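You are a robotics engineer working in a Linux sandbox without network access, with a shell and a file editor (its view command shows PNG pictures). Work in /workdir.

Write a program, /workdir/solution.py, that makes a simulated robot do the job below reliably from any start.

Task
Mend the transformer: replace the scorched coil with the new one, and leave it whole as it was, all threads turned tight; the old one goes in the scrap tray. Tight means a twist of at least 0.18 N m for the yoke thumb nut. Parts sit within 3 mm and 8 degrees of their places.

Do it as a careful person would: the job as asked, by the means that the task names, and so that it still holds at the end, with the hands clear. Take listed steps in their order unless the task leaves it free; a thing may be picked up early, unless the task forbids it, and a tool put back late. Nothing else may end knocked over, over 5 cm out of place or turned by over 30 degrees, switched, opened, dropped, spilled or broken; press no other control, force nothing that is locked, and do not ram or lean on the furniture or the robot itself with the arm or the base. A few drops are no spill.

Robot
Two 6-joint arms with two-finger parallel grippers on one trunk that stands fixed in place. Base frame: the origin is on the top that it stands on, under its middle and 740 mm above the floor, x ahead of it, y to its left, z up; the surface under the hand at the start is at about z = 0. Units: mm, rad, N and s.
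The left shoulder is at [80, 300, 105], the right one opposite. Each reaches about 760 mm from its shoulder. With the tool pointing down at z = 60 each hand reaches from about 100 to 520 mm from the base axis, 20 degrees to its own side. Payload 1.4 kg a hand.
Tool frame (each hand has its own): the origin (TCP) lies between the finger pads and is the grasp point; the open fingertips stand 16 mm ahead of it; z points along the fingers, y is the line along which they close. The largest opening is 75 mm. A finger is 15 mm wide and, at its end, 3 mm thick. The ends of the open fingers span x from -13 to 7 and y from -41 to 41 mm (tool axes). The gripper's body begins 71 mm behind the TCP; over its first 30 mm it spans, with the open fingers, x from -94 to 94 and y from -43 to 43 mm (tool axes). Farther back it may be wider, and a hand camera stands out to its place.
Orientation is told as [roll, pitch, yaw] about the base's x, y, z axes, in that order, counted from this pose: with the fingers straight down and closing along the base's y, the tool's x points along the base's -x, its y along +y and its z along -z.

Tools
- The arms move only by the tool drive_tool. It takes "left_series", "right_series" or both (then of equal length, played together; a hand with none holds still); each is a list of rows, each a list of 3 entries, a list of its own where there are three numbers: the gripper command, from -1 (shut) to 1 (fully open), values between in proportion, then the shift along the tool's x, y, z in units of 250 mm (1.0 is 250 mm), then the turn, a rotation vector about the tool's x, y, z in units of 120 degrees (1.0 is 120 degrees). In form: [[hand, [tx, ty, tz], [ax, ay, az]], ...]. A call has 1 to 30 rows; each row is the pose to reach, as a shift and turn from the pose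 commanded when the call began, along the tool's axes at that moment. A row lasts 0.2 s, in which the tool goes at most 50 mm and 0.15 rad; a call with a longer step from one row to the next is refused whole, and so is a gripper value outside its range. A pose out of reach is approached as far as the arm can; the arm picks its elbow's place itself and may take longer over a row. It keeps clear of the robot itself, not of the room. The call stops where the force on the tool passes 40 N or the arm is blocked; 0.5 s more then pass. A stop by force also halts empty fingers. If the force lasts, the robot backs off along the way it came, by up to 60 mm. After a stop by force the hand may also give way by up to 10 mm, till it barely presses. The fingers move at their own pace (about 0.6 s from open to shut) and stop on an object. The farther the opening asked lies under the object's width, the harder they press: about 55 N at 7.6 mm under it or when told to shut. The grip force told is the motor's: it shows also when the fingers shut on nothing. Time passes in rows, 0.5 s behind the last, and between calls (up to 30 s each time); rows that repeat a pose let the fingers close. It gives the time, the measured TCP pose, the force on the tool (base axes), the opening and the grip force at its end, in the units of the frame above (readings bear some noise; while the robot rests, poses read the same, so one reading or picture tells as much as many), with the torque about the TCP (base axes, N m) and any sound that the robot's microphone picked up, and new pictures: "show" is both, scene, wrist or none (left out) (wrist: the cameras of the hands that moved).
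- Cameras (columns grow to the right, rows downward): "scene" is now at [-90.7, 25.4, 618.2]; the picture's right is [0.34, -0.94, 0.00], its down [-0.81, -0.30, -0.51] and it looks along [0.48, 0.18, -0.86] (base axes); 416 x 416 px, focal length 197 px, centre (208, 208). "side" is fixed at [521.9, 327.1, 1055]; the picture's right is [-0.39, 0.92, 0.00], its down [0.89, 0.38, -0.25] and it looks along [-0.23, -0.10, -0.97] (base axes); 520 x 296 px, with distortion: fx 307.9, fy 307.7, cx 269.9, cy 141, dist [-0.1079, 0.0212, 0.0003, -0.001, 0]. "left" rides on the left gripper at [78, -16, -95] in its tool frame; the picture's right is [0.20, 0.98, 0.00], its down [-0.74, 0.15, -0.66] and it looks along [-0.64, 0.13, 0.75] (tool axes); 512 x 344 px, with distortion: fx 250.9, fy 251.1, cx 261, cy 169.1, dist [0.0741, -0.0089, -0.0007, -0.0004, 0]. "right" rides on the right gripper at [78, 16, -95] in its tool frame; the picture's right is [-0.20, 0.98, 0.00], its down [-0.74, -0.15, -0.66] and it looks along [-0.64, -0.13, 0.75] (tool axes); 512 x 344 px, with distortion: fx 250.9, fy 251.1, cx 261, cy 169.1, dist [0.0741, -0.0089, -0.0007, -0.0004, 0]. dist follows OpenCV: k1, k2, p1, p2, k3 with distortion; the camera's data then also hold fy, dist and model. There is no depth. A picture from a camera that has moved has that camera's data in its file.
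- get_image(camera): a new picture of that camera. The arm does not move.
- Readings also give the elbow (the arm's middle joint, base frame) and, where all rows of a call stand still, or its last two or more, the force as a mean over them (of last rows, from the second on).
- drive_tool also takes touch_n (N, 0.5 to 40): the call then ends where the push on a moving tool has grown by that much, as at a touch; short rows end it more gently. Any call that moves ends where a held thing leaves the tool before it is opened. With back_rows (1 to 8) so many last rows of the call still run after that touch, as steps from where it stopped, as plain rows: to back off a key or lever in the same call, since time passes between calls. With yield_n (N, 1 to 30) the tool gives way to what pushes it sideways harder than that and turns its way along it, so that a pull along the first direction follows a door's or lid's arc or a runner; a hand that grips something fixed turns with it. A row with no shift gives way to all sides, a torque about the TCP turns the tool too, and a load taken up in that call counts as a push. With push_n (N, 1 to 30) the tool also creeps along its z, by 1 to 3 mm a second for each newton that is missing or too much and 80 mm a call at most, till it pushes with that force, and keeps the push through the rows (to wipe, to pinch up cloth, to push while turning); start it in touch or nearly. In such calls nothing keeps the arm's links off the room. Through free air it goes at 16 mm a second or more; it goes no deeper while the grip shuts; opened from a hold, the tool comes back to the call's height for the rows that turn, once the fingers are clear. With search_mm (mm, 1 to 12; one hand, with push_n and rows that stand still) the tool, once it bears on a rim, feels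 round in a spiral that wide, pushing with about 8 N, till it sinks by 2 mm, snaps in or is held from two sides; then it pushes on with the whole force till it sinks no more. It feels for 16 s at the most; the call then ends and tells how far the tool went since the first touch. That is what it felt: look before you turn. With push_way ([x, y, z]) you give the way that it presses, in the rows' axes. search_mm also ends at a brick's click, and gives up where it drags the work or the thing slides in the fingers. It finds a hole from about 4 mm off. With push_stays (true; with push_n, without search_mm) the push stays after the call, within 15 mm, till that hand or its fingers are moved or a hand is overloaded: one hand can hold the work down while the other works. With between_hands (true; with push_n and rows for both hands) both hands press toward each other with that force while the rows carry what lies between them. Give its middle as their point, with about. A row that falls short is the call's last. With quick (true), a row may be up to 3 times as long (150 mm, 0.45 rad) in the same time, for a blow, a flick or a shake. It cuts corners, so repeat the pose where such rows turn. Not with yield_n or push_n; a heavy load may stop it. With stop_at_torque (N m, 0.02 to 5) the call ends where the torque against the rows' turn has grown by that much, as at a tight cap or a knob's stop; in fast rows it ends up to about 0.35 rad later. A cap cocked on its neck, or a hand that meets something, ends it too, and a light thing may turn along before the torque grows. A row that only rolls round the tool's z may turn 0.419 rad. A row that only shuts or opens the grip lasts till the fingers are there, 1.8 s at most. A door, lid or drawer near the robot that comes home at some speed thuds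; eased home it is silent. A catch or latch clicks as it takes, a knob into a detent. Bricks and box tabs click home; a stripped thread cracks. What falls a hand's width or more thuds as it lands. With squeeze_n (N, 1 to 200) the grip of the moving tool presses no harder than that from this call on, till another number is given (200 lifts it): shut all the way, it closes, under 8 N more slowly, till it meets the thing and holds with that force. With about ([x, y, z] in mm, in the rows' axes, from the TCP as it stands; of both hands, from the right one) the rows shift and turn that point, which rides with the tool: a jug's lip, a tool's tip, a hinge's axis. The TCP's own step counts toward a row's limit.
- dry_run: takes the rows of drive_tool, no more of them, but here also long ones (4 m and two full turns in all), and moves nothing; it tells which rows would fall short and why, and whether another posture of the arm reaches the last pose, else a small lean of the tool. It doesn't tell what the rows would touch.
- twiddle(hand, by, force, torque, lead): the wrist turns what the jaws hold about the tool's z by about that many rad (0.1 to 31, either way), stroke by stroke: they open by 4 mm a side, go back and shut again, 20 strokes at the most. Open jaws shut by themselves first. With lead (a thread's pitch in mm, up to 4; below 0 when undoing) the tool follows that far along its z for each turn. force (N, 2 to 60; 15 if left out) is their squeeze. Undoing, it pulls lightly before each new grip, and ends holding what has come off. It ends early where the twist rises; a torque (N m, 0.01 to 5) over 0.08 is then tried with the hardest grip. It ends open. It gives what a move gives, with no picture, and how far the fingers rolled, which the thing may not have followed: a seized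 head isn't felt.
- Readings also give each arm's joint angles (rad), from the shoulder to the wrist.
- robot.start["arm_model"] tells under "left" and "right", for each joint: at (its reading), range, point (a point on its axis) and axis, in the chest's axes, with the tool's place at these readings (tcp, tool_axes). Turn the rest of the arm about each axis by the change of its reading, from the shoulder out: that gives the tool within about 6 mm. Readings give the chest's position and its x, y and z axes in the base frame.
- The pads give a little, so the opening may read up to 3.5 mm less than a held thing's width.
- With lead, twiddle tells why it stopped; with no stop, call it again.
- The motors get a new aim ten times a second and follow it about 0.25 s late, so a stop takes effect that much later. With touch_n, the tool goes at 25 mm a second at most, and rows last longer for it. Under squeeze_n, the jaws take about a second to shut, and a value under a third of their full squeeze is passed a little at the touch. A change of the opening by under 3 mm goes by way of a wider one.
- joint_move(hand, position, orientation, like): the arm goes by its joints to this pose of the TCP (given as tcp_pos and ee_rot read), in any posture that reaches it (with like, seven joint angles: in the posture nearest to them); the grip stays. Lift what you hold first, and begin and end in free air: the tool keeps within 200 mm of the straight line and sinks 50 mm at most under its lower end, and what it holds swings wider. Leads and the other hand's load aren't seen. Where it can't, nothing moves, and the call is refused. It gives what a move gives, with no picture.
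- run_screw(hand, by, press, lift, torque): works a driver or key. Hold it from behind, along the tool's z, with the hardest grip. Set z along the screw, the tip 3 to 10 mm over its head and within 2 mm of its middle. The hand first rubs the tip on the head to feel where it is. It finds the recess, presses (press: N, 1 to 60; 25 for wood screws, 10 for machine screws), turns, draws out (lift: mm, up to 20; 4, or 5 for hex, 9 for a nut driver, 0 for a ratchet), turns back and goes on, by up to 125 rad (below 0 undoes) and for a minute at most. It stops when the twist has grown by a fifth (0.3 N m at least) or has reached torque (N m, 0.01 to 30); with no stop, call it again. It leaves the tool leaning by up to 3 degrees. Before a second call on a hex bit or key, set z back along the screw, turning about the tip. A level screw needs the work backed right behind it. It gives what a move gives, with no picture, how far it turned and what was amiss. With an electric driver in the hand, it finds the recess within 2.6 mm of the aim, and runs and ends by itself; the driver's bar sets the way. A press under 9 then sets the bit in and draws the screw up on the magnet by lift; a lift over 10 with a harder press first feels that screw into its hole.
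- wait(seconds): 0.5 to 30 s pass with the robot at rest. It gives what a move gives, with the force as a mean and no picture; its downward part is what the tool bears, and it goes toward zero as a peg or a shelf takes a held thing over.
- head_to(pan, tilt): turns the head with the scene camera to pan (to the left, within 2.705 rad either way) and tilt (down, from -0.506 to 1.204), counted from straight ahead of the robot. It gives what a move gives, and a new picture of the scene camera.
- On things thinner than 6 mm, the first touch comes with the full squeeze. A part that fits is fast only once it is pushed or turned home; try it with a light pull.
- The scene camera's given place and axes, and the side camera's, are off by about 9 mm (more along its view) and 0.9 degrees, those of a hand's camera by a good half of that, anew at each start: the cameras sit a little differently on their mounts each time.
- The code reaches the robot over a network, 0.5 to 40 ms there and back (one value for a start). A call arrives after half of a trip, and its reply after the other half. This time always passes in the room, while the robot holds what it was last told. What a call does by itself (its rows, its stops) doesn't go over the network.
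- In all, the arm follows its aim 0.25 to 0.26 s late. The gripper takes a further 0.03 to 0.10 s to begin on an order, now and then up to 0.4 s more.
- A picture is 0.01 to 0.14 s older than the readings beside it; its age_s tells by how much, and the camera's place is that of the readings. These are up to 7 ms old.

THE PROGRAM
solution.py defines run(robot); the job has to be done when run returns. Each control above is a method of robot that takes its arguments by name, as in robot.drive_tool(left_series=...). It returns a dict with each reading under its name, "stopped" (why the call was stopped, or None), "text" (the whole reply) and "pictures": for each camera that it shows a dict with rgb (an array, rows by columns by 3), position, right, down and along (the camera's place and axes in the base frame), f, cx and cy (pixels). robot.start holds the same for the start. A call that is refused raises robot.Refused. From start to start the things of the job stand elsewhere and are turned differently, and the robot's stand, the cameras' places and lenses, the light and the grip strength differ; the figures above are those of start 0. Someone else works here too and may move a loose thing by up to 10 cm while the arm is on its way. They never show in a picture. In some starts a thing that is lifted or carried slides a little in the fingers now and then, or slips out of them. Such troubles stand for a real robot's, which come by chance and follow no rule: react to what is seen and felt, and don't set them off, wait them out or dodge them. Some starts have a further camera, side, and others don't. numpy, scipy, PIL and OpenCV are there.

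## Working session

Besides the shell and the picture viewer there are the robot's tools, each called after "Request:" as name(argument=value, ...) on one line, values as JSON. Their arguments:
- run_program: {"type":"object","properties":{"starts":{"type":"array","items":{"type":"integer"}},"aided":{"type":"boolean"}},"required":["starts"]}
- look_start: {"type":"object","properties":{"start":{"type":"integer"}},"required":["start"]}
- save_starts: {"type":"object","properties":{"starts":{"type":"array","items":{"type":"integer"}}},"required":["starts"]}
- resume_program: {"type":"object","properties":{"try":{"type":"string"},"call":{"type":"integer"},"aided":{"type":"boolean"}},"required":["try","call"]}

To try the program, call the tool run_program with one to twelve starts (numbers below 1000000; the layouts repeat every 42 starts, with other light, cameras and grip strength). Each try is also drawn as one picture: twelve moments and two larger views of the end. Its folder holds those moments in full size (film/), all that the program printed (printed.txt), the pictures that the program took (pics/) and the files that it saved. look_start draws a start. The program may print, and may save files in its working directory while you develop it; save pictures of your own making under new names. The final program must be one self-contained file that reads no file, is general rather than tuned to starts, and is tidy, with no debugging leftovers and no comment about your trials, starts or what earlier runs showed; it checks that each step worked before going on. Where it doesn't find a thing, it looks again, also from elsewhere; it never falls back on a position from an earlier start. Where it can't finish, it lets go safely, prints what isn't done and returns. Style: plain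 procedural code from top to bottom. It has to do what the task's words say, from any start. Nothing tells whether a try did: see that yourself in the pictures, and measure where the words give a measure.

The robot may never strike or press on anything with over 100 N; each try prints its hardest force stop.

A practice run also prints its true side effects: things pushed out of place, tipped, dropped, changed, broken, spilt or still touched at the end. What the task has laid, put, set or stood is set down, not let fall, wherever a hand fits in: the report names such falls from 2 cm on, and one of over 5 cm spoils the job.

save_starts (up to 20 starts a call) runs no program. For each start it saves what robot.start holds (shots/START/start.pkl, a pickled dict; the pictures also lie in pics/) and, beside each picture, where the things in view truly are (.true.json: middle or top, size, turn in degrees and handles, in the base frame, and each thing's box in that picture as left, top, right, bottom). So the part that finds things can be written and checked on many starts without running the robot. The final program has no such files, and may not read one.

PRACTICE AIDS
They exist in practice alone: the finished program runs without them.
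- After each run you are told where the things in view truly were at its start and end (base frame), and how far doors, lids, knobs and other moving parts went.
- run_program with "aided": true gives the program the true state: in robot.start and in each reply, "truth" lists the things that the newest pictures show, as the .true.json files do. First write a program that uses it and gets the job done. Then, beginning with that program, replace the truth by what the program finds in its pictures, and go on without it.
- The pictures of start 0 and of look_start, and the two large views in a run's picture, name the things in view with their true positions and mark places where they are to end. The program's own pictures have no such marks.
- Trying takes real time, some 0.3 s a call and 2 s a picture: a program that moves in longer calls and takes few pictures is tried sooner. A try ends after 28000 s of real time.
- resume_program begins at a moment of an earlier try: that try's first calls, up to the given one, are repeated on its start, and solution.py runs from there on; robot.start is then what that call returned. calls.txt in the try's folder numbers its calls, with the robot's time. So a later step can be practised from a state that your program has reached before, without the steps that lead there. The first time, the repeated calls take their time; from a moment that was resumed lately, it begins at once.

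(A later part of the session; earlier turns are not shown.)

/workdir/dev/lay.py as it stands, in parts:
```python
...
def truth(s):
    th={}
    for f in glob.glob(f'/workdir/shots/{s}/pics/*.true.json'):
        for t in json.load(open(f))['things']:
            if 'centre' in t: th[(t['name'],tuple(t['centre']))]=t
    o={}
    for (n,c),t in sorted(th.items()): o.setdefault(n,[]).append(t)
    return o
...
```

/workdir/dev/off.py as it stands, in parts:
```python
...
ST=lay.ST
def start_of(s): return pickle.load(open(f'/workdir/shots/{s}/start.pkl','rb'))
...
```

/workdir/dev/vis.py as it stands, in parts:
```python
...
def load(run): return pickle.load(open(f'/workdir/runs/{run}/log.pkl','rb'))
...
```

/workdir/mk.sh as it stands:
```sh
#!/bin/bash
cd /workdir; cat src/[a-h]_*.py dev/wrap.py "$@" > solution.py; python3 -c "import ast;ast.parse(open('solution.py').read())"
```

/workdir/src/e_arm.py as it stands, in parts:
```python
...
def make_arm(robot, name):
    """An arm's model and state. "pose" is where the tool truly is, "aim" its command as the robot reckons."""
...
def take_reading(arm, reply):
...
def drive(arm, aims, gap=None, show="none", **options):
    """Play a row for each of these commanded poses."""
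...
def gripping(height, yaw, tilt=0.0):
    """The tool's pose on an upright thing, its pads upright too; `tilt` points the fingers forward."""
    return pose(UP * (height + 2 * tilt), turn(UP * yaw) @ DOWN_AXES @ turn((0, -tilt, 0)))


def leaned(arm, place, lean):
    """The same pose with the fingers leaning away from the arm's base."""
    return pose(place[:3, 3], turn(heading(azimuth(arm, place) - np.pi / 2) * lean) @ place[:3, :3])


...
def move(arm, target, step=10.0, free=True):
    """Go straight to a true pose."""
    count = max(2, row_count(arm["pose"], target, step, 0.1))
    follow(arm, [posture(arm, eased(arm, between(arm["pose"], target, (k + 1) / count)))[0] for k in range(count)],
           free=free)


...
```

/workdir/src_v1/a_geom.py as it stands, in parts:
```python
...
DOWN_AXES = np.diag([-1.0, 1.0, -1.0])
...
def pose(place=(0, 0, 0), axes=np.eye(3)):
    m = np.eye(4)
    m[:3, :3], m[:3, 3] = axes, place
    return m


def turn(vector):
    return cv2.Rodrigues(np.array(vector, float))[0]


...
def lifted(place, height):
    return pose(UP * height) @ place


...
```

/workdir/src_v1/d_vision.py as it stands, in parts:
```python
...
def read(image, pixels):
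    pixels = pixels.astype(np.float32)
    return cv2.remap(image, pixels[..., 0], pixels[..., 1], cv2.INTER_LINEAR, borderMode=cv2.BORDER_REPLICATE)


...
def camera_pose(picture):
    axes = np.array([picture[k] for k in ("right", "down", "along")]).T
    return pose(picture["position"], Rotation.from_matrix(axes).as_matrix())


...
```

View /tmp/g.png

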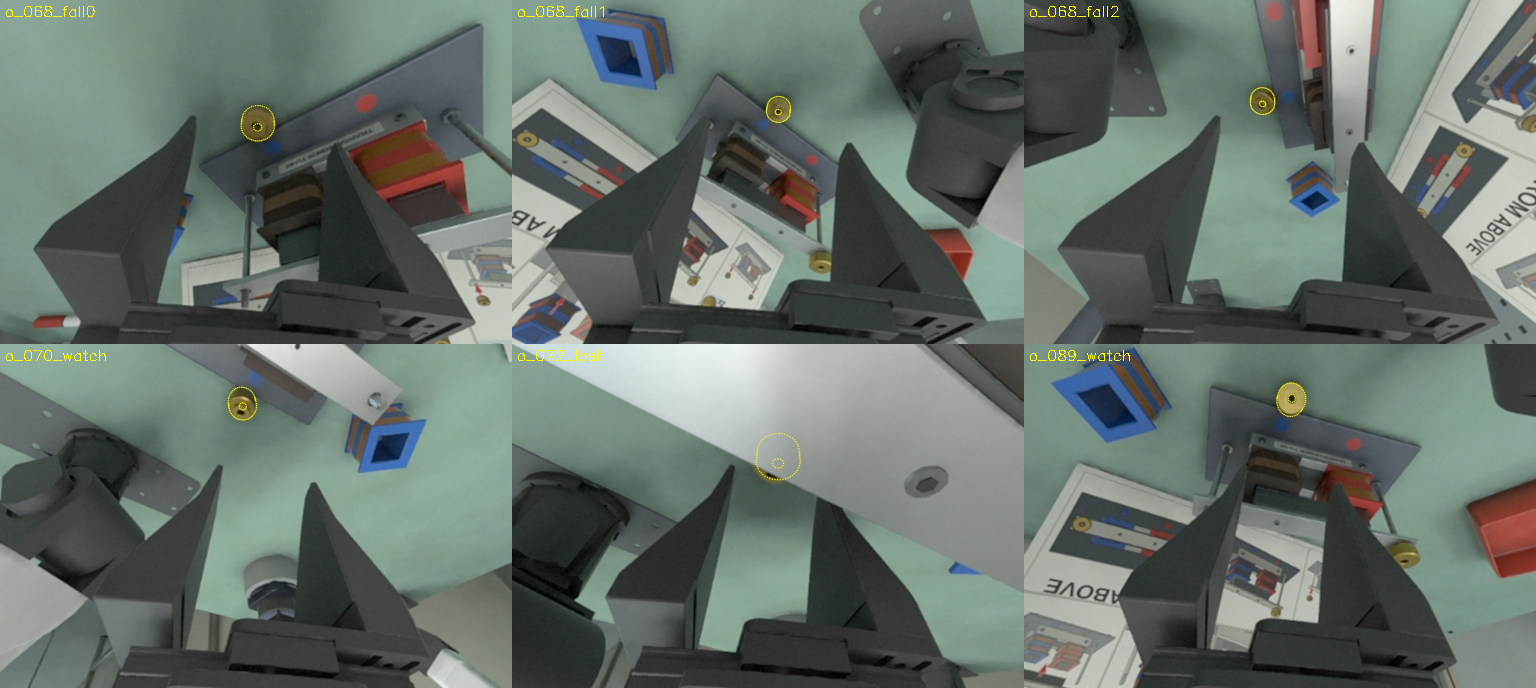

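```bash
cd /workdir && grep -v "^#\|   spot\|  rise\|  twist\|   likely\|   fit" runs/026_start17/log.txt | cut -c1-200 | grep -n "" | sed -n '/STEP bring (.old coil/,$p' | head -90; python3 -c "import mujoco" ; ls runs/026_start22 runs/026_start22/film | grep -v "^o_"
```

```text
73:STEP bring ('old coil', 'tray')
74:grasp old coil tray 0.95 yaw 3.14 tilt 0.0
75:  watch transformer 0.97 (241.9 -227.2 0.4 | yaw -96.2 lean 0.5) [ -0.08  -5.08  12.1   19.34  10.71 -33.25]
76:  watch transformer 0.95 (241.2 -226.8 0.2 | yaw -96.0 lean 0.6) [  0.34  -5.6   12.49  19.15  10.74 -33.59]
77:  watch transformer 0.95 (241.1 -226.3 0.3 | yaw -95.9 lean 0.5) [  0.49  -6.03  12.59  18.71  11.06 -33.49]
78:DROP old coil from (238.0 -264.5 88.6 | yaw -95.9 lean 0.4)
79:SETBACK the old coil slipped out of the fingers
80:STEP bring ('old coil', 'tray')
81:  watch transformer 0.87 (242.3 -227.6 1.0 | yaw -96.3 lean 0.2) [  0.36  -6.35  12.76  18.13  11.39 -33.3 ]
82:  on seat old coil 0.95 [-0.6 0.1 -0.8 | -0.2 0.0 0.1]
83:grasp old coil tray 0.94 yaw 3.14 tilt 0.0
84:  watch transformer 0.98 (241.5 -226.3 0.3 | yaw -96.0 lean 0.5) [  0.69  -6.5   13.31  18.05  11.23 -33.12]
85:  watch transformer 0.97 (241.2 -226.7 0.1 | yaw -96.2 lean 0.4) [  0.74  -6.85  13.59  17.82  11.53 -33.06]
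86:  watch transformer 0.94 (241.3 -227.2 0.3 | yaw -96.1 lean 0.3) [  0.9   -7.07  13.54  17.5   11.89 -33.05]
87:  watch tray 0.97 (217.5 146.3 6.8 | yaw 86.7 lean 0.4) [  1.08  -7.25  13.57  17.15  12.05 -33.05]
88:  load 0.68 slid [-0.2 -0.2 -0.3 | 0.2 -0.0 -0.1]
89:     on thing [6.7 5.1 127.5 | 7.9 -11.6 -88.2]
90:set down old coil (211.2 133.4 34.6 | yaw -3.5 lean 1.6) 23.8
91:  watch old coil 0.77 (206.4 130.1 12.2 | yaw -3.9 lean 0.5) [  1.08  -7.25  13.57  17.15  12.05 -33.05]
92:CHECKPOINT 221 next step 5
93:STEP bring ('new coil', 'transformer')
94:grasp new coil transformer 1.2 yaw 0.0 tilt 0.0
95:  watch new coil 0.81 (222.1 -454.6 0.6 | yaw 76.7 lean 0.7) [  1.08  -7.25  13.57  17.15  12.05 -33.05]
96:  watch new coil 0.73 (221.2 -453.7 0.7 | yaw 76.6 lean 0.3) [  1.08  -7.25  13.57  17.15  12.05 -33.05]
97:  watch new coil 0.81 (221.0 -453.3 0.9 | yaw 76.6 lean 0.4) [  1.08  -7.25  13.57  17.15  12.05 -33.05]
98:  watch transformer 1.0 (243.4 -226.6 0.5 | yaw -95.8 lean 0.3) [  1.08  -7.25  13.57  17.15  12.05 -33.05]
99:  load 0.55 slid [-0.7 -0.1 -0.3 | -0.0 -1.7 0.0]
100:     on thing [39.3 6.1 130.9 | 4.8 -1.5 -0.1]
101:  watch transformer 1.0 (242.1 -227.4 -0.5 | yaw -95.9 lean 0.5) [  0.94  -6.89  13.53  17.5   12.22 -33.8 ]
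102:  load 0.58 slid [-0.9 -0.1 -0.1 | -0.0 -1.8 0.0]
103:     on thing [43.1 1.9 83.7 | -2.0 -2.8 0.2]
104:  watch transformer 1.0 (242.3 -227.5 -0.4 | yaw -96.0 lean 0.5) [  0.8   -6.7   13.43  17.5   12.   -33.98]
105:  load 0.55 slid [-0.9 -0.2 -0.1 | 0.1 -1.8 0.0]
106:     on thing [44.3 1.7 80.3 | -1.3 -2.3 0.3]
107:DROP new coil from (239.3 -272.9 72.1 | yaw -95.8 lean 2.6)
108:NOT DROPPED
109:  watch transformer 1.0 (242.2 -227.7 -0.8 | yaw -96.0 lean 0.6) [  0.77  -6.62  13.43  17.58  11.76 -34.09]
110:  load 0.18 slid [-0.1 0.2 -1.0 | -0.2 -0.3 0.1]
111:     on thing [46.1 0.6 71.8 | -0.3 -2.1 0.3]
112:DROP new coil from (240.2 -271.9 91.0 | yaw -95.7 lean 2.8)
113:NOT DROPPED
114:  watch transformer 1.0 (242.4 -227.3 -0.5 | yaw -95.9 lean 0.6) [  0.74  -6.53  13.27  17.71  11.43 -34.2 ]
115:  load 0.28 slid [0.2 -0.2 2.7 | 0.2 0.2 0.0]
116:     on thing [44.9 1.1 90.8 | 0.1 -2.2 0.4]
117:  watch transformer 1.0 (242.5 -227.5 -0.6 | yaw -95.9 lean 0.6) [  0.6   -6.32  13.21  17.77  11.19 -34.3 ]
118:  load 0.27 slid [0.1 -0.2 2.6 | 0.2 0.2 0.1]
119:     on thing [44.8 0.7 90.5 | 0.7 -1.9 0.3]
120:  watch transformer 1.0 (241.2 -227.5 -3.2 | yaw -96.0 lean 0.7) [  0.53  -6.21  13.18  17.89  10.9  -34.44]
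121:  load 0.28 slid [0.1 -0.2 2.0 | 0.2 -0.1 0.0]
122:     on thing [44.4 0.5 90.5 | 1.7 -1.0 0.2]
123:FEEL 0
124:  watch transformer 1.0 (242.6 -227.8 -0.7 | yaw -96.0 lean 0.5) [  0.46  -6.34  12.22  17.89  10.49 -34.84]
125:  load 0.28 slid [0.2 -0.1 2.4 | 0.1 0.1 0.1]
126:     on thing [44.8 0.5 90.5 | 0.9 -2.0 0.2]
127:FEEL 1
128:  watch transformer 1.0 (242.5 -227.6 -0.6 | yaw -96.0 lean 0.5) [  0.53  -6.32  12.22  18.05  10.1  -34.96]
129:  load 0.28 slid [0.1 -0.1 2.4 | 0.1 0.1 0.0]
130:     on thing [44.8 0.6 90.3 | 0.7 -1.9 0.1]
131:FEEL 2
132:  watch transformer 1.0 (242.8 -227.9 -0.7 | yaw -96.1 lean 0.5) [  0.58  -6.3   12.2   18.14   9.73 -35.08]
133:  load 0.29 slid [0.1 -0.1 2.0 | 0.1 -0.0 0.1]
134:     on thing [44.6 0.5 90.2 | 0.9 -1.5 0.0]
135:FEEL 3
136:  watch transformer 1.0 (242.5 -227.6 -0.8 | yaw -96.0 lean 0.5) [  0.69  -6.24  12.2   18.32   9.32 -35.19]
137:  load 0.3 slid [0.1 -0.2 2.3 | 0.2 -0.1 0.1]
138:     on thing [44.7 0.4 90.2 | 1.0 -1.8 0.1]
139:  watch transformer 1.0 (242.7 -227.1 -0.3 | yaw -96.0 lean 0.4) [  0.71  -6.17  12.11  18.45   8.97 -35.27]
140:  load 0.3 slid [0.1 -0.2 2.4 | 0.1 -0.1 0.1]
141:     on thing [44.7 0.7 90.1 | -0.1 -2.0 0.1]
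142:  watch transformer 1.0 (242.5 -227.4 -0.4 | yaw -95.9 lean 0.5) [  0.65  -6.05  12.16  18.56   8.74 -35.35]
143:  load 0.28 slid [0.1 -0.2 2.2 | 0.2 -0.0 0.1]
144:     on thing [44.7 0.6 90.1 | 0.5 -1.8 0.2]
145:  watch transformer 1.0 (241.5 -227.1 -2.3 | yaw -95.9 lean 0.6) [  0.62  -5.92  12.18  18.62   8.43 -35.36]
146:  load 0.29 slid [0.0 -0.2 1.7 | 0.2 -0.3 0.0]
147:     on thing [44.2 0.5 89.9 | 1.4 -0.7 0.3]
148:FEEL 0
149:  watch transformer 1.0 (242.9 -227.5 -0.5 | yaw -96.0 lean 0.5) [  0.47  -6.09  11.52  18.62   8.09 -35.53]
150:  load 0.27 slid [0.1 -0.2 2.7 | 0.2 -0.3 0.0]
151:     on thing [44.7 0.8 90.0 | 0.4 -1.8 0.3]
152:FEEL 1
153:  watch transformer 1.0 (242.6 -227.2 -0.6 | yaw -96.0 lean 0.4) [  0.52  -6.    11.57  18.79   7.7  -35.61]
154:  load 0.27 slid [0.0 -0.2 2.3 | 0.2 -0.2 0.0]
155:     on thing [44.6 0.9 90.0 | 0.4 -1.6 0.2]
156:FEEL 2
157:  watch transformer 1.0 (242.7 -227.4 -0.7 | yaw -95.9 lean 0.4) [  0.52  -5.92  11.53  18.91   7.42 -35.64]
158:  load 0.29 slid [0.0 -0.2 2.4 | 0.2 -0.4 -0.0]
159:     on thing [44.5 0.9 89.9 | 0.6 -1.5 0.3]
160:FEEL 3
161:  watch transformer 1.0 (242.5 -227.2 -0.6 | yaw -95.9 lean 0.4) [  0.56  -5.87  11.49  19.06   7.08 -35.65]
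162:  load 0.28 slid [0.0 -0.2 2.1 | 0.2 -0.3 -0.0]
runs/026_start22:
calls.txt
cp_20.pkl
film
film.png
log.pkl
log.txt
pics
printed.txt
solution.py

runs/026_start22/film:
00_0s.png
01_20s.png
02_62s.png
03_79s.png
04_103s.png
05_122s.png
06_170s.png
07_208s.png
08_273s.png
09_330s.png
10_412s.png
11_483s.png
```

```bash
cd /workdir && grep -n "set down old coil" -B14 -A6 runs/026_start17/log.txt | cut -c1-260; grep -h "  load" runs/025_start*/log.txt runs/020*/log.txt runs/026_start{9,13,22,3}/log.txt | awk '{print}' | python3 -c "
import sys,re,numpy as np
R=[[float(x) for x in re.findall(r'-?\d+\.?\d*',l)] for l in sys.stdin]
R=np.array(R); print(len(R)); print('found pct',np.percentile(R[:,0],[0,5,25,50]))
for r in R[(np.abs(R[:,1:4]).max(1)>2.2)|(np.abs(R[:,4:]).max(1)>4)|(R[:,0]<0.45)]: print(r)
" | head -50; cat /tmp/r20.txt /tmp/r22.txt
```

```text
397-#208 drive_tool right 5 {'show': 'none'} t 453.0 p [241.7, -261.1, 69.9] [-0.009, -0.024, 1.433] F [-0.9, 0.5, 1.9] T [-0.04, 0.03, 0.0] gap 72.0 0.1 []
398-#209 drive_tool right 1 {'show': 'wrist'} t 453.7 p [241.7, -261.1, 69.9] [-0.009, -0.024, 1.433] F [0.2, -0.2, 1.4] T [-0.03, 0.03, -0.04] gap 72.0 0.0 []
399-  watch transformer 0.94 (241.3 -227.2 0.3 | yaw -96.1 lean 0.3) [  0.9   -7.07  13.54  17.5   11.89 -33.05]
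400-#210 drive_tool right 3 {'show': 'none'} t 455.2 p [243.1, -259.9, 70.2] [-0.009, -0.024, 1.433] F [-0.1, -0.4, -0.9] T [0.02, 0.04, 0.01] gap 72.0 0.1 []
401-#211 drive_tool right 1 {'show': 'none'} t 456.6 p [243.2, -259.7, 70.2] [-0.005, -0.023, 1.431] F [0.4, 0.6, 0.1] T [0.01, 0.01, 0.02] gap 49.7 52.5 []
402-#212 drive_tool right 13 {'show': 'none'} t 459.7 p [242.9, -261.5, 126.4] [0.0, -0.021, 1.431] F [-1.2, 0.5, -4.4] T [0.01, -0.04, -0.03] gap 49.7 52.6 []
403-#213 drive_tool right 18 {'show': 'none'} t 464.1 p [209.2, 151.1, 169.9] [-0.239, 0.035, 3.07] F [-1.6, -4.0, -5.1] T [0.02, -0.02, -0.02] gap 49.7 53.6 []
404-#214 drive_tool right 1 {'show': 'wrist'} t 464.8 p [209.2, 151.2, 169.9] [-0.239, 0.035, 3.07] F [-0.9, -3.7, -3.6] T [0.02, 0.03, -0.05] gap 49.7 53.2 []
405-  watch tray 0.97 (217.5 146.3 6.8 | yaw 86.7 lean 0.4) [  1.08  -7.25  13.57  17.15  12.05 -33.05]
406-  load 0.68 slid [-0.2 -0.2 -0.3 | 0.2 -0.0 -0.1]
407-     on thing [6.7 5.1 127.5 | 7.9 -11.6 -88.2]
408-#215 drive_tool right 7 {'show': 'none'} t 467.2 p [213.1, 141.4, 103.5] [-0.021, -0.019, 3.042] F [0.1, -0.7, -2.9] T [-0.04, -0.04, 0.01] gap 49.7 52.9 []
409-#216 drive_tool right 5 {'show': 'none'} t 468.6 p [210.8, 141.2, 70.9] [-0.003, -0.021, 3.046] F [1.6, 5.1, -0.8] T [-0.04, 0.04, 0.0] gap 49.7 52.9 ['right hand out of reach, approached as far as the arm can: row 4 (row 4: the arm would meet the other ar
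410-#217 drive_tool right 7 {'show': 'none'} t 469.5 p [211.1, 139.6, 70.0] [0.0, -0.024, 3.044] F [0.0, -1.0, -3.4] T [0.01, 0.02, -0.04] gap 49.7 52.9 ['right hand out of reach, approached as far as the arm can: row 2 (row 2: the arm would meet the other arm
411:set down old coil (211.2 133.4 34.6 | yaw -3.5 lean 1.6) 23.8
412-#218 drive_tool right 1 {'show': 'none'} t 470.2 p [208.9, 138.7, 93.2] [0.0, -0.037, 3.04] F [-0.5, -3.8, -3.0] T [0.03, -0.04, 0.06] gap 49.7 52.9 ['right hand out of reach, approached as far as the arm can: row 1 (row 1: joint 4 at its end (1 is at the 
413-#219 drive_tool right 1 {'show': 'none'} t 471.2 p [208.7, 138.3, 96.2] [0.0, -0.038, 3.04] F [-1.2, -3.5, -2.1] T [0.03, 0.0, -0.02] gap 67.6 0.1 []
414-#220 drive_tool right 5 {'show': 'none'} t 471.9 p [207.9, 136.9, 101.0] [-0.007, -0.037, 3.04] F [0.5, 0.8, -1.2] T [0.04, -0.02, 0.01] gap 67.6 0.1 ['right hand out of reach, approached as far as the arm can: row 1 (row 1: joint 4 at its end (1 is at the
415-#221 drive_tool right 1 {'show': 'wrist'} t 472.6 p [207.9, 137.0, 101.1] [-0.007, -0.037, 3.04] F [1.0, 2.5, 0.3] T [0.03, -0.02, 0.03] gap 67.6 0.0 []
416-  watch old coil 0.77 (206.4 130.1 12.2 | yaw -3.9 lean 0.5) [  1.08  -7.25  13.57  17.15  12.05 -33.05]
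417-CHECKPOINT 221 next step 5
200
found pct [0.05   0.4095 0.66   0.785 ]
[ 0.68  0.9   0.2   2.3  -0.   -2.3   0.  ]
[  0.53  -1.5   -0.4  -13.2    0.1   -2.1   -0.  ]
[ 0.94  2.5   0.1   2.4  -0.   -0.8   0.  ]
[ 0.76  2.1   0.1   2.4   0.1  -3.2  -0.1 ]
[ 0.73  2.1   0.1   2.3   0.2  -3.2  -0.  ]
[ 0.74  2.1   0.1   2.3   0.2  -3.2  -0.  ]
[ 0.72  2.1   0.1   2.3   0.2  -3.2  -0.  ]
[ 0.86  0.6   0.    4.3  -0.   -2.2  -0.4 ]
[ 0.67  0.6  -0.1   2.4  -0.   -1.   -0.3 ]
[ 0.16 -0.5   0.   -3.5  -0.   -0.5  -0.  ]
[0.53 0.5  0.   3.   0.   1.1  0.  ]
[ 0.83 -0.7   0.2  -2.7  -0.   -0.1   0.  ]
[ 0.58 -0.2   0.   -3.9   0.   -1.3  -0.1 ]
[ 0.4 -0.3 -0.4 -4.4  0.2 -0.  -0.2]
[ 0.42 -0.    0.1  -0.9  -0.    0.6   0.1 ]
[ 0.41 -0.    0.1  -1.   -0.    0.5   0.1 ]
[ 0.41 -0.3  -0.3  -4.2   0.1  -0.9  -0.1 ]
[ 0.41  0.    0.1  -0.9   0.    0.5   0.1 ]
[ 0.41 -0.3  -0.   -3.7  -0.   -1.3   0.  ]
[ 0.31 -0.1   0.   -1.9   0.1   0.4  -0.1 ]
[ 0.64  0.6   0.    8.8   0.1  -4.9   0.  ]
[ 0.87  0.4   0.2   2.4   0.1  -1.2   0.4 ]
[ 0.96  0.2   0.2   2.4   0.4  -1.2   0.3 ]
[ 0.07 -0.2   0.   -2.2  -0.   -0.2   0.  ]
[ 0.23  0.8  -0.1   6.5   0.    1.    0.  ]
[ 0.05 -0.2  -0.   -2.2  -0.   -0.3   0.  ]
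[ 0.05  0.3  -0.    2.7   0.    0.3   0.  ]
[ 0.17  0.8  -0.1   5.9   0.    1.    0.  ]
[ 0.09 -0.4  -0.1  -3.3   0.   -0.6   0.  ]
[ 0.08  0.6  -0.1   5.2   0.    0.7  -0.  ]
[ 0.69  1.2   0.3   5.1  -0.1  -3.1   0.  ]
Traceback (most recent call last):
  File "/workdir/dev/replay2.py", line 26, in <module>
    try: G['main'](G['Spy'](R()))
         ~~~~~~~~~^^^^^^^^^^^^^^^
  File "sol", line 1852, in main
  File "sol", line 1690, in persist
  File "sol", line 1646, in bring
  File "sol", line 1504, in set_down
  File "/workdir/dev/replay2.py", line 21, in look
    v=l0(arm); ld=arm['load']; things=TH[0]
  File "sol", line 794, in look
KeyError: 'left'
```

```bash
cd /workdir && for r in runs/02[0-6]_*; do n=$(grep -c "would meet" $r/log.txt); m=$(grep -c "out of reach" $r/log.txt); echo $r $n $m; done; grep -h "out of reach" runs/02[0-6]_*/log.txt | sed 's/.*approached as far as the arm can//' | sed 's/row [0-9]*//g; s/rows [0-9, ]*//g' | cut -c1-200 | sort | uniq -c | sort -rn | head -20; grep -n "drive_tool left" runs/026_start17/log.txt | tail -2 | cut -c1-200; python3 - <<'EOF'
import pickle
L=pickle.load(open('runs/026_start17/log.pkl','rb'))
print(L[215]['r']['text'])
EOF
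```

```text
runs/020_start3 0 0
runs/020_start7 0 0
runs/021_start7 0 0
runs/022_start7 0 0
runs/023_start7 0 0
runs/024_start7 0 0
runs/025_start0 0 0
runs/025_start11 0 0
runs/025_start14 0 0
runs/025_start41 1 2
runs/026_start13 0 0
runs/026_start17 2 4
runs/026_start20 3 3
runs/026_start22 0 0
runs/026_start3 0 0
runs/026_start9 1 1
      1 :  (: the arm would meet the robot's body; short by 9.0 mm and 0.0 rad)"]
      1 :  (: the arm would meet the robot's body; short by 8.0 mm and 0.035 rad)"]
      1 :  (: the arm would meet the robot's body; short by 6.0 mm and 0.14 rad)", 'the right forearm leant on something, up to 7 N']
      1 :  (: the arm would meet the robot's body; short by 5.0 mm and 0.122 rad)", 'the right forearm leant on something, up to 11 N', 'stopped in  (right hand): the arm was blocked (forearm on something out
      1 :  (: the arm would meet the robot's body; short by 11.0 mm and 0.0 rad)"]
      1 :  (: the arm would meet the other arm; short by 5.0 mm and 0.0 rad)']
      1 :  (: the arm would meet the other arm; short by 13.0 mm and 0.0 rad)']
      1 :  (: joint 4 at its end (1 is at the shoulder); short by 8.0 mm and 0.017 rad)']
      1 :  (: joint 4 at its end (1 is at the shoulder); short by 27.0 mm and 0.122 rad)']
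      1 :  (: joint 4 at its end (1 is at the shoulder); short by 26.0 mm and 0.017 rad)']
978:#466 drive_tool left 1 {'show': 'none'} t 897.3 p [194.4, 299.0, 158.0] [0.002, -0.119, 0.005] F [1.0, -0.5, 0.3] T [0.01, 0.02, -0.02] gap 74.5 0.0 []
979:#467 drive_tool left 1 {'show': 'none'} t 898.0 p [194.4, 299.0, 158.0] [0.002, -0.119, 0.005] F [1.0, -0.3, 0.2] T [0.01, 0.02, -0.04] gap 74.5 0.1 []
clock: 468.6
left_tcp_pos: [196.7, 301.3, 160.8]
left_ee_rot: [0.012, -0.126, 0.007]
left_contact_force: [-0.5, 0.4, -1.0]
left_torque: [0.07, -0.02, 0.05]
left_finger_gap: 74.5
left_grasp_force: 0.1
left_joint angles: [0.003, -0.449, 0.0, 2.012, 1.452, 1.585, 0.009]
left_elbow: [-33.9, 300.0, 343.0]
right_tcp_pos: [210.8, 141.2, 70.9]
right_ee_rot: [-0.003, -0.021, 3.046]
right_contact_force: [1.6, 5.1, -0.8]
right_torque: [-0.04, 0.04, 0.0]
right_finger_gap: 49.7
right_grasp_force: 52.9
right_joint angles: [1.326, 0.784, 0.0, 0.948, 1.408, 1.548, -1.719]
right_elbow: [110.2, -99.9, 292.2]
right hand out of reach, approached as far as the arm can: row 4 (row 4: the arm would meet the other arm; short by 13.0 mm and 0.0 rad)
right joints allow a turn about the tool's z of: [0.0, -0.175]
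chest position: [-0.1, 0.2, 105.0]
chest axes: [[1.0, 0.0, 0.0], [0.0, 1.0, 0.0], [0.0, 0.0, 1.0]]
```

View /workdir/runs/026_start17/film.png

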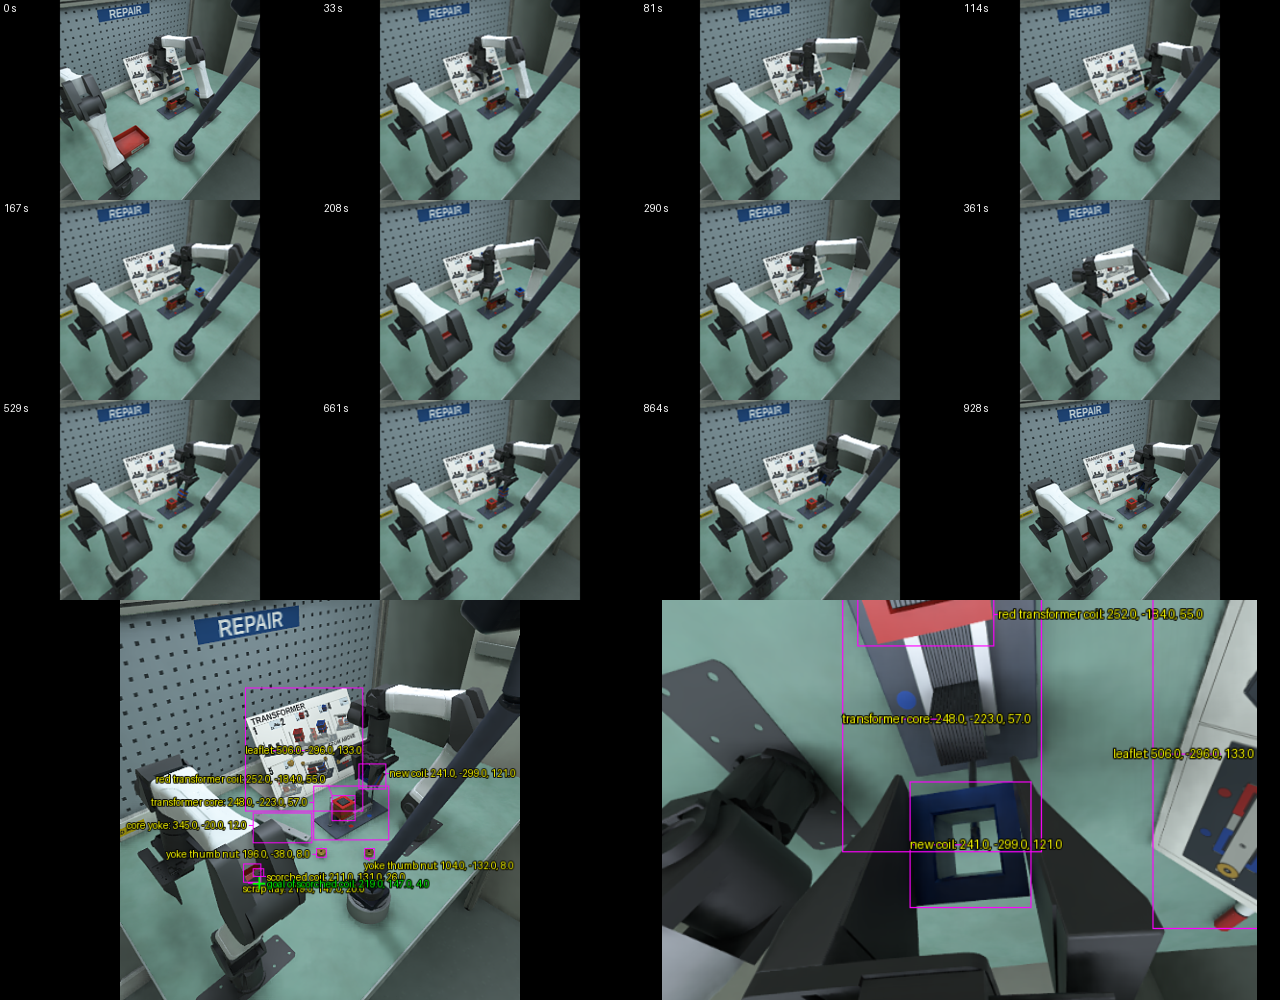

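```bash
cd /workdir && cat dev/lay.py | head -30; python3 - <<'EOF'
import sys; sys.path.insert(0,'dev')
exec(open('dev/off.py').read())
for s in ST:
    T=lay.truth(s); st=start_of(s)
    g=lambda n:[t for t in (T.values() if isinstance(T,dict) else T) if True]
    try:
        d={}
        for t in (T.values() if isinstance(T,dict) else T):
            t=t[0] if isinstance(t,list) else t
            if 'centre' in t: d[t['name']]=np.array(t['centre'][:2])
        core=d['transformer core']; side=1 if core[1]>0 else -1; base=np.array([60,300*side])
        idle='right' if side>0 else 'left'
        print(s,'core',core,'tray',d['scrap tray'],round(norm(d['scrap tray']-base)),'coil',d['new coil'],round(norm(d['new coil']-base)),'idle',np.round(st[idle+'_tcp_pos']), 'leaf', d.get('leaflet'))
    except Exception as e: print(s,'err',e)
EOF
```

```text
import json,glob,pickle,numpy as np
def truth(s):
    th={}
    for f in glob.glob(f'/workdir/shots/{s}/pics/*.true.json'):
        for t in json.load(open(f))['things']:
            if 'centre' in t: th[(t['name'],tuple(t['centre']))]=t
    o={}
    for (n,c),t in sorted(th.items()): o.setdefault(n,[]).append(t)
    return o
ST=[s for s in range(42) if s!=23]
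if __name__=='__main__':
  for s in ST:
    t=truth(s); o='%2d '%s
    for h,b in(('L',np.array([60,300])),('R',np.array([60,-300]))):
        r=lambda x:int(np.linalg.norm(np.array(x['centre'][:2])-b))
        o+=h+' nuts %3d %3d yoke %3d old %3d new %3d tray %3d | '%(*[r(x) for x in t['yoke thumb nut']],r(t['core yoke'][0]),r(t['scorched coil'][0]),r(t['new coil'][0]),r(t['scrap tray'][0]))
    c=t['transformer core'][0]
    d=np.array(c['centre'][:2])-[60,300]
    print(o, 'yaw-rel L %d'%((c['yaw']-np.degrees(np.arctan2(d[1],d[0]))+180)%360-180))
0 core [233. 127.] tray [512. 339.] 454 coil [160. -68.] 381 idle [ 309. -297.  182.] leaf [515. -43.]
1 core [245. 205.] tray [602. 325.] 543 coil [395. 154.] 365 idle [ 304. -296.  181.] leaf [ 438. -123.]
2 core [212. 146.] tray [467. 410.] 422 coil [432.  81.] 432 idle [ 309. -297.  182.] leaf [519. -63.]
3 core [226. 134.] tray [458. 215.] 407 coil [205. -59.] 387 idle [ 307. -296.  293.] leaf [465. -81.]
4 core [225.   2.] tray [432. 400.] 385 coil [376. 179.] 338 idle [ 309. -297.  182.] leaf [541. -47.]
5 core [195. 100.] tray [205. 375.] 163 coil [ 329. -221.] 586 idle [ 397. -296.  120.] leaf [506. 113.]
6 core [313. 200.] tray [471. 318.] 411 coil [ 257. -179.] 518 idle [ 388. -219.  131.] leaf [488. -23.]
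7 core [294.  94.] tray [540. 347.] 482 coil [ 319. -160.] 528 idle [ 299. -243.  126.] leaf [554.  -8.]
8 core [299. 335.] tray [386. 588.] 435 coil [366.  80.] 377 idle [ 397. -297.  121.] leaf [533. 214.]
9 core [302.  92.] tray [432. 283.] 372 coil [132. -49.] 356 idle [ 309. -296.  182.] leaf [529. -47.]
10 core [343. 202.] tray [488. 384.] 436 coil [153.  22.] 293 idle [ 308. -297.  182.] leaf [484. -53.]
11 core [ 388. -216.] tray [194. -37.] 295 coil [ 577. -428.] 533 idle [388. 221. 124.] leaf [584. -95.]
12 core [186.  96.] tray [213. 398.] 182 coil [358. 146.] 335 idle [ 397. -296.  121.] leaf [558.  50.]
13 core [297. 189.] tray [520. 351.] 463 coil [182.  71.] 259 idle [ 309. -296.  182.] leaf [520. -39.]
14 core [430. 121.] tray [260. 185.] 231 coil [259. -93.] 441 idle [ 310. -300.  182.] leaf [ 494. -108.]
15 core [368. 131.] tray [414. 381.] 363 coil [226. 111.] 252 idle [ 396. -297.  123.] leaf [548.   8.]
16 core [223. 102.] tray [540. 370.] 485 coil [ 100. -103.] 405 idle [ 387. -222.  125.] leaf [455. -18.]
17 core [ 248. -223.] tray [219. 147.] 474 coil [ 230. -449.] 226 idle [396. 296. 116.] leaf [ 506. -296.]
18 core [250. 325.] tray [390. 579.] 432 coil [283. 128.] 282 idle [ 399. -296.  127.] leaf None
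19 core [321. 113.] tray [266. 338.] 209 coil [ 262. -243.] 579 idle [ 398. -296.  120.] leaf [560.  -4.]
20 core [314.  28.] tray [448. 228.] 395 coil [119.  82.] 226 idle [ 309. -296.  182.] leaf [ 485. -101.]
21 core [263. 160.] tray [377. 351.] 321 coil [  17. -113.] 415 idle [ 299. -241.  120.] leaf [426. -32.]
22 core [258. 275.] tray [197. 583.] 314 coil [266.  93.] 292 idle [ 398. -296.  120.] leaf [480. 258.]
24 core [340. 172.] tray [463. 378.] 410 coil [139.  31.] 280 idle [ 310. -295.  181.] leaf [ 491. -104.]
25 core [230. 100.] tray [453. 328.] 394 coil [ 132. -124.] 430 idle [ 296. -244.  127.] leaf [533. -12.]
26 core [303. 176.] tray [555. 248.] 498 coil [215. -44.] 377 idle [ 298. -244.  127.] leaf [568. -38.]
27 core [249. 170.] tray [451. 371.] 397 coil [121. -60.] 365 idle [ 299. -243.  123.] leaf [421.  -7.]
28 core [311. 199.] tray [559. 349.] 501 coil [151.  61.] 256 idle [ 299. -243.  294.] leaf [486. -17.]
29 core [268. 158.] tray [310. 469.] 302 coil [ 334. -170.] 544 idle [ 397. -296.  121.] leaf [560. 174.]
30 core [237. 129.] tray [457. 285.] 397 coil [226. -64.] 400 idle [ 306. -296.  294.] leaf [457. -57.]
31 core [340. 188.] tray [591. 225.] 536 coil [248.  68.] 299 idle [ 308. -296.  181.] leaf [405. -94.]
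32 core [279.  75.] tray [451. 263.] 393 coil [ 164. -100.] 413 idle [ 389. -220.  122.] leaf [595.  22.]
33 core [206. 139.] tray [457. 339.] 399 coil [255.  -1.] 359 idle [ 299. -243.  294.] leaf [453. -25.]
34 core [180. 106.] tray [441. 380.] 389 coil [226. -45.] 383 idle [ 300. -244.  293.] leaf [444. -66.]
35 core [276. 183.] tray [583. 295.] 523 coil [274. -41.] 403 idle [ 303. -297.  178.] leaf [510. -83.]
36 core [280. 154.] tray [485. 372.] 431 coil [ 300. -146.] 506 idle [ 387. -221.  123.] leaf [542.  43.]
37 core [272. 243.] tray [531. 371.] 476 coil [369. 105.] 365 idle [ 300. -242.  293.] leaf [450. -72.]
38 core [336. 173.] tray [538. 374.] 484 coil [ 222. -149.] 477 idle [ 388. -220.  131.] leaf [502. -21.]
39 core [296. 202.] tray [465. 362.] 410 coil [400.  71.] 410 idle [ 309. -296.  182.] leaf [490. -98.]
40 core [333. 235.] tray [369. 487.] 361 coil [236.  67.] 292 idle [ 397. -296.  120.] leaf [575.  23.]
41 core [152. 175.] tray [484. 326.] 425 coil [243.  98.] 273 idle [ 303. -243.  289.] leaf [352. -69.]
```

```bash
cd /workdir && python3 - <<'EOF'
import cv2,glob,numpy as np
fs=['runs/026_start22/film/06_170s.png','runs/026_start22/film/07_208s.png','runs/026_start22/film/03_79s.png','runs/026_start17/film/04_167s.png','runs/026_start9/film/'+sorted(__import__('os').listdir('runs/026_start9/film'))[7],'runs/026_start20/film/'+sorted(__import__('os').listdir('runs/026_start20/film'))[5]]
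ims=[cv2.imread(f) for f in fs]; print([i.shape for i in ims])
ims=[cv2.resize(i,(520,520)) for i in ims]
cv2.imwrite('/tmp/g.png',np.vstack([np.hstack(ims[:3]),np.hstack(ims[3:])]))
EOF
grep -n "met something" -B3 runs/026_start22/log.txt runs/026_start9/log.txt | cut -c1-330; ls runs/026_start22/pics | head
```

```text
[(400, 640, 3), (400, 640, 3), (400, 640, 3), (400, 640, 3), (400, 640, 3), (400, 640, 3)]
runs/026_start22/log.txt-220-#89 drive_tool left 1 {'show': 'wrist'} t 259.6 p [190.7, 213.8, 157.3] [-0.056, -0.098, 0.25] F [-2.5, 0.0, -1.6] T [0.0, 0.01, -0.05] gap 47.6 0.1 []
runs/026_start22/log.txt-221-  watch first nut 0.77 (199.8 229.7 -2.5 | yaw -72.1 lean 38.6) [ 0.35 -1.51  8.32 41.24 37.84 46.57]
runs/026_start22/log.txt-222-#90 drive_tool left 13 {'show': 'none'} t 262.9 p [199.3, 217.8, 59.4] [-0.065, -0.11, 0.218] F [-5.2, 2.3, 18.0] T [-0.41, -1.21, 0.05] gap 47.4 0.1 []
runs/026_start22/log.txt:223:SETBACK the left arm has met something
--
runs/026_start22/log.txt-375-#162 drive_tool left 1 {'show': 'wrist'} t 479.2 p [176.6, 209.4, 156.9] [-0.054, -0.171, 0.338] F [-0.6, -0.2, -0.5] T [-0.03, 0.0, 0.0] gap 47.8 0.0 []
runs/026_start22/log.txt-376-  watch first nut 0.56 (199.3 229.6 0.9 | yaw 113.7 lean 38.9) [ 0.35 -1.51  8.32 41.24 37.84 46.57]
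runs/026_start22/log.txt-377-#163 drive_tool left 13 {'show': 'none'} t 482.6 p [200.3, 218.3, 59.6] [-0.056, -0.18, 0.328] F [-5.5, 1.3, 14.2] T [-0.27, -0.95, 0.01] gap 47.6 0.0 []
runs/026_start22/log.txt:378:SETBACK the left arm has met something
--
runs/026_start9/log.txt-636-#333 drive_tool left 30 {'show': 'none'} t 879.8 p [208.6, 533.4, 154.2] [-0.103, -0.363, 2.971] F [-1.1, -2.4, -3.5] T [-0.02, -0.07, 0.05] gap 49.7 50.3 []
runs/026_start9/log.txt-637-#334 drive_tool left 30 {'show': 'none'} t 886.3 p [59.7, 464.7, 124.2] [0.019, 0.408, 0.564] F [0.4, 1.7, -2.2] T [0.05, 0.02, 0.01] gap 49.7 49.8 []
runs/026_start9/log.txt-638-#335 drive_tool left 28 {'show': 'none'} t 892.5 p [82.6, 448.2, 71.9] [-0.463, -0.112, -1.051] F [4.1, 10.4, 14.3] T [-0.59, 0.2, 0.08] gap 49.7 49.9 []
runs/026_start9/log.txt:639:SETBACK the left arm has met something
000_left.json
000_left.png
000_right.json
000_right.png
000_scene.json
000_scene.png
000_side.json
000_side.png
005_left.json
005_left.png
```

```bash
cd /workdir && python3 - <<'EOF'
import cv2,glob,numpy as np,os
fs=['runs/026_start22/film/06_170s.png','runs/026_start22/film/07_208s.png','runs/026_start22/film/09_330s.png','runs/026_start22/film/10_412s.png']
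ims=[cv2.imread(f) for f in fs]
cv2.imwrite('/tmp/g.png',np.vstack([np.hstack(ims[:2]),np.hstack(ims[2:])]))
EOF
grep -v "^#\|   spot\|  rise\|  twist\|   likely\|   fit\|  load\|     on thing" runs/026_start9/log.txt | cut -c1-200 | grep -n "met something" -B12 -A6
```

```text
119-  on seat new coil 0.43 [1.0 -2.2 -3.1 | 0.7 -0.0 0.0]
120-unravel far new coil 0.56 (229.6 153.9 35.2 | yaw -103.3 lean 103.6)
121-unravel near new coil 0.17 (205.8 138.3 24.8 | yaw 161.8 lean 87.6)
122-EXAMINED False new coil [265.87  86.78 116.98] (265.8 86.8 95.0 | yaw -68.2 lean 0.2) TRUE [([211.0, 152.0, 30.0], -14.0, 104)]
123-unravel far new coil 0.4 (188.7 162.2 23.7 | yaw 76.3 lean 74.9)
124-unravel near new coil 0.43 (230.4 154.1 33.0 | yaw -102.6 lean 102.7)
125-EXAMINED True new coil [209.38 158.58  28.18] (188.4 163.0 23.4 | yaw 78.7 lean 77.3) TRUE [([211.0, 152.0, 30.0], -14.0, 104)]
126-righting new coil 1.28 roll 1.35 -> 0.39 hand (208.9 158.5 42.2 | yaw -11.8 lean 2.0)
127-  watch new coil 0.68 (189.1 162.4 21.6 | yaw 76.6 lean 77.3) [ -0.26  -4.92  14.46  10.93  54.25 -13.61]
128-  watch new coil 0.62 (186.7 163.5 24.7 | yaw 76.9 lean 77.3) [ -0.26  -4.92  14.46  10.93  54.25 -13.61]
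129-  watch new coil 0.6 (185.6 163.1 24.9 | yaw 77.2 lean 76.9) [ -0.26  -4.92  14.46  10.93  54.25 -13.61]
130-free place new coil 2.2 (99.8 93.8 0.0 | yaw -52.1 lean 0.0)
131:SETBACK the left arm has met something
132-STEP bring ('new coil', 'transformer')
133-free place new coil 1.22 (297.1 499.7 0.0 | yaw -166.9 lean 0.0)
134-set down new coil (296.6 491.5 11.4 | yaw -167.3 lean 21.4) 1.6
135-unravel far new coil 0.69 (296.6 490.4 0.1 | yaw -77.5 lean 1.2)
136-unravel near new coil 0.68 (296.6 490.3 0.4 | yaw 102.4 lean 1.3)
137-EXAMINED True new coil [296.6  490.28  22.41] (296.6 490.3 0.4 | yaw 102.4 lean 0.0) TRUE [([306.0, 480.0, 22.0], 102.0, 180)]
```

View /tmp/g.png

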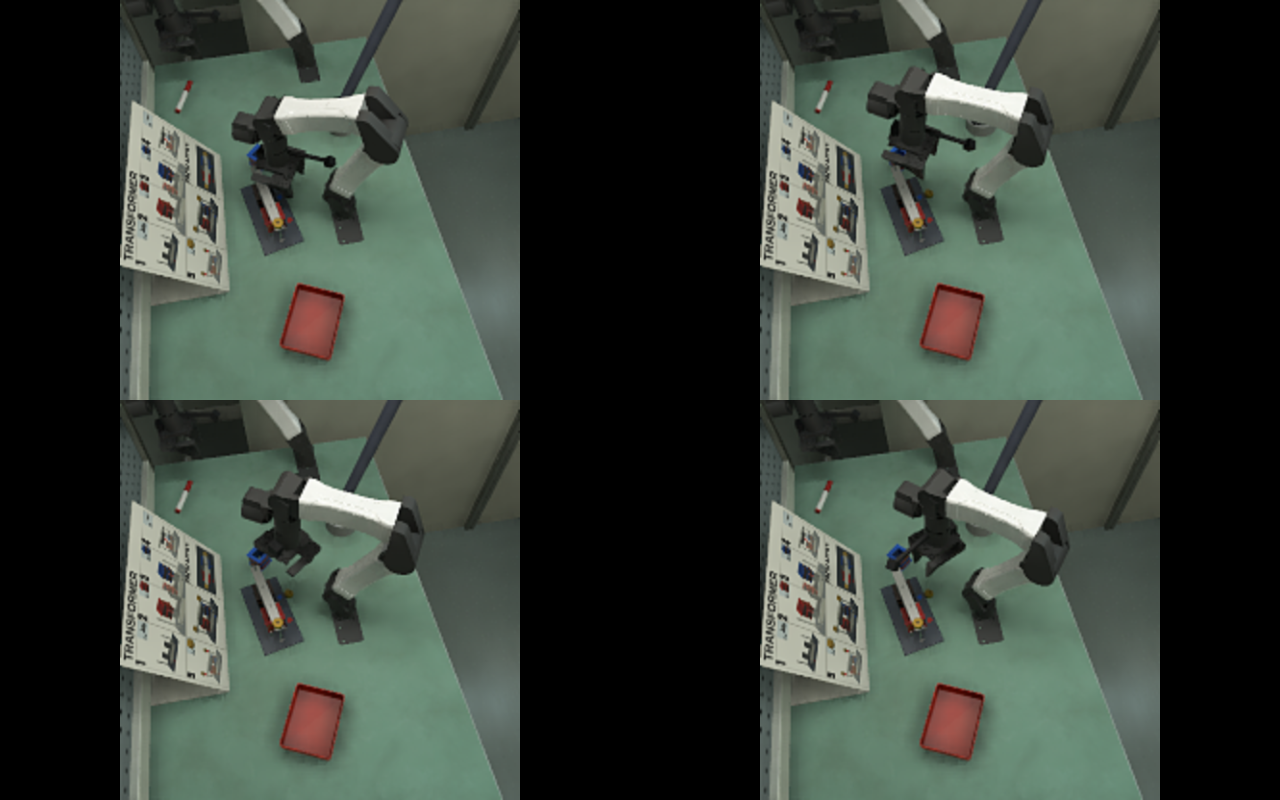

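```bash
cd /workdir && grep -n "free place new coil 2.2" -A8 runs/026_start9/log.txt | cut -c1-400
```

```text
635:free place new coil 2.2 (99.8 93.8 0.0 | yaw -52.1 lean 0.0)
636-#333 drive_tool left 30 {'show': 'none'} t 879.8 p [208.6, 533.4, 154.2] [-0.103, -0.363, 2.971] F [-1.1, -2.4, -3.5] T [-0.02, -0.07, 0.05] gap 49.7 50.3 []
637-#334 drive_tool left 30 {'show': 'none'} t 886.3 p [59.7, 464.7, 124.2] [0.019, 0.408, 0.564] F [0.4, 1.7, -2.2] T [0.05, 0.02, 0.01] gap 49.7 49.8 []
638-#335 drive_tool left 28 {'show': 'none'} t 892.5 p [82.6, 448.2, 71.9] [-0.463, -0.112, -1.051] F [4.1, 10.4, 14.3] T [-0.59, 0.2, 0.08] gap 49.7 49.9 []
639-SETBACK the left arm has met something
640-#336 drive_tool left 2 {'show': 'none'} t 893.4 p [83.8, 452.3, 75.0] [-0.452, -0.094, -1.052] F [0.4, -0.8, 1.1] T [-0.15, 0.01, -0.02] gap 49.7 49.5 []
641-#337 drive_tool left 7 {'show': 'none'} t 895.5 p [84.8, 446.3, 130.4] [-0.162, 0.281, -1.003] F [-0.9, 0.8, -3.1] T [0.01, -0.04, -0.03] gap 49.7 50.1 []
642-STEP bring ('new coil', 'transformer')
643-free place new coil 1.22 (297.1 499.7 0.0 | yaw -166.9 lean 0.0)
```

```bash
cd /workdir && cat > dev/x14.py <<'EOF'
def main(robot):
    r = robot.head_to(pan=0.0, tilt=0.5)
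    cam = camera_pose(r['pictures']['scene']); along = cam[:3, 2]
    arm = make_arm(robot, 'left')
    move(arm, lifted(leaned(arm, pose((330, 300, 0)) @ gripping(150, 0), 0.9), 150))
    z = np.array([0, -1., 0]); 
    for gap in (75, 48):
        drive(arm, [arm['aim']], gap)
        for k in (0, 1, 2, 3):
            y = turn(z * k * np.pi / 2) @ along; y -= z * (y @ z); y /= norm(y); x = np.cross(y, z)
            R = np.c_[x, y, z]
            p = cam[:3, 3] + along * 280 + z * 55 + x * 30
            try:
                r = robot.joint_move(hand='left', position=p.tolist(), orientation=Rotation.from_matrix(R @ DOWN_AXES).as_euler('xyz').tolist())
            except robot.Refused: continue
            take_reading(arm, r); arm['aim'] = arm['read']
            robot.get_image(camera='scene')
EOF
./mk.sh dev/x14.py
```

```text
(no output)
```

Request:
run_program(starts=[12], aided=true)

```text
start 12: the program ran to its end; ended at 0 s after 1 calls; force stops 0; side effects: none; picture: runs/027_start12/film.png
truly, at the start (base frame, mm): transformer core middle [186.0, 96.0, 57.0], turned -173.0 degrees; red transformer coil middle [224.0, 101.0, 55.0], turned -173.0 degrees; new coil middle [358.0, 146.0, 22.0], turned -30.0 degrees; core yoke middle [186.0, 96.0, 91.0], turned -173.0 degrees; yoke thumb nut middle [273.0, 107.0, 111.0], turned -173.0 degrees; yoke thumb nut middle [98.0, 84.0, 111.0], turned -173.0 degrees; scorched coil middle [147.0, 91.0, 55.0], turned -173.0 degrees; scrap tray top [213.0, 398.0, 4.0], turned -79.0 degrees; scrap tray middle [213.0, 398.0, 20.0], turned -79.0 degrees; marker pen middle [580.0, -410.0, 9.0], turned -110.0 degrees; leaflet middle [558.0, 50.0, 133.0], turned -90.0 degrees
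truly, at the end (base frame, mm): transformer core middle [186.0, 96.0, 57.0], turned -173.0 degrees; red transformer coil middle [224.0, 101.0, 55.0], turned -173.0 degrees; new coil middle [358.0, 146.0, 22.0], turned -30.0 degrees; core yoke middle [186.0, 96.0, 91.0], turned -173.0 degrees; yoke thumb nut middle [273.0, 107.0, 111.0], turned -173.0 degrees; yoke thumb nut middle [98.0, 84.0, 111.0], turned -173.0 degrees; scorched coil middle [147.0, 91.0, 55.0], turned -173.0 degrees; scrap tray top [213.0, 398.0, 4.0], turned -79.0 degrees; scrap tray middle [213.0, 398.0, 20.0], turned -79.0 degrees; marker pen middle [580.0, -410.0, 9.0], turned -110.0 degrees; leaflet middle [558.0, 50.0, 133.0], turned -90.0 degrees
Traceback (most recent call last):
  File "solution.py", line 1800, in run
    try: main(Spy(robot))
         ~~~~^^^^^^^^^^^^
  File "solution.py", line 1823, in main
    r = robot.head_to(pan=0.0, tilt=0.5)
  File "solution.py", line 1749, in call
    try: r = getattr(s.r, name)(**kw)
             ~~~~~~~~~~~~~~~~~~^^^^^^
Refused: no such method
```

```bash
cd /workdir && sed -i "s/    r = robot.head_to(pan=0.0, tilt=0.5)/    r = robot.start/; s/z = np.array(\[0, -1., 0\]); /z = cam[:3, 0]/; s/along \* 280/along * 290 - cam[:3, 1] * 70/" dev/x14.py && ./mk.sh dev/x14.py
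```

```text
(no output)
```

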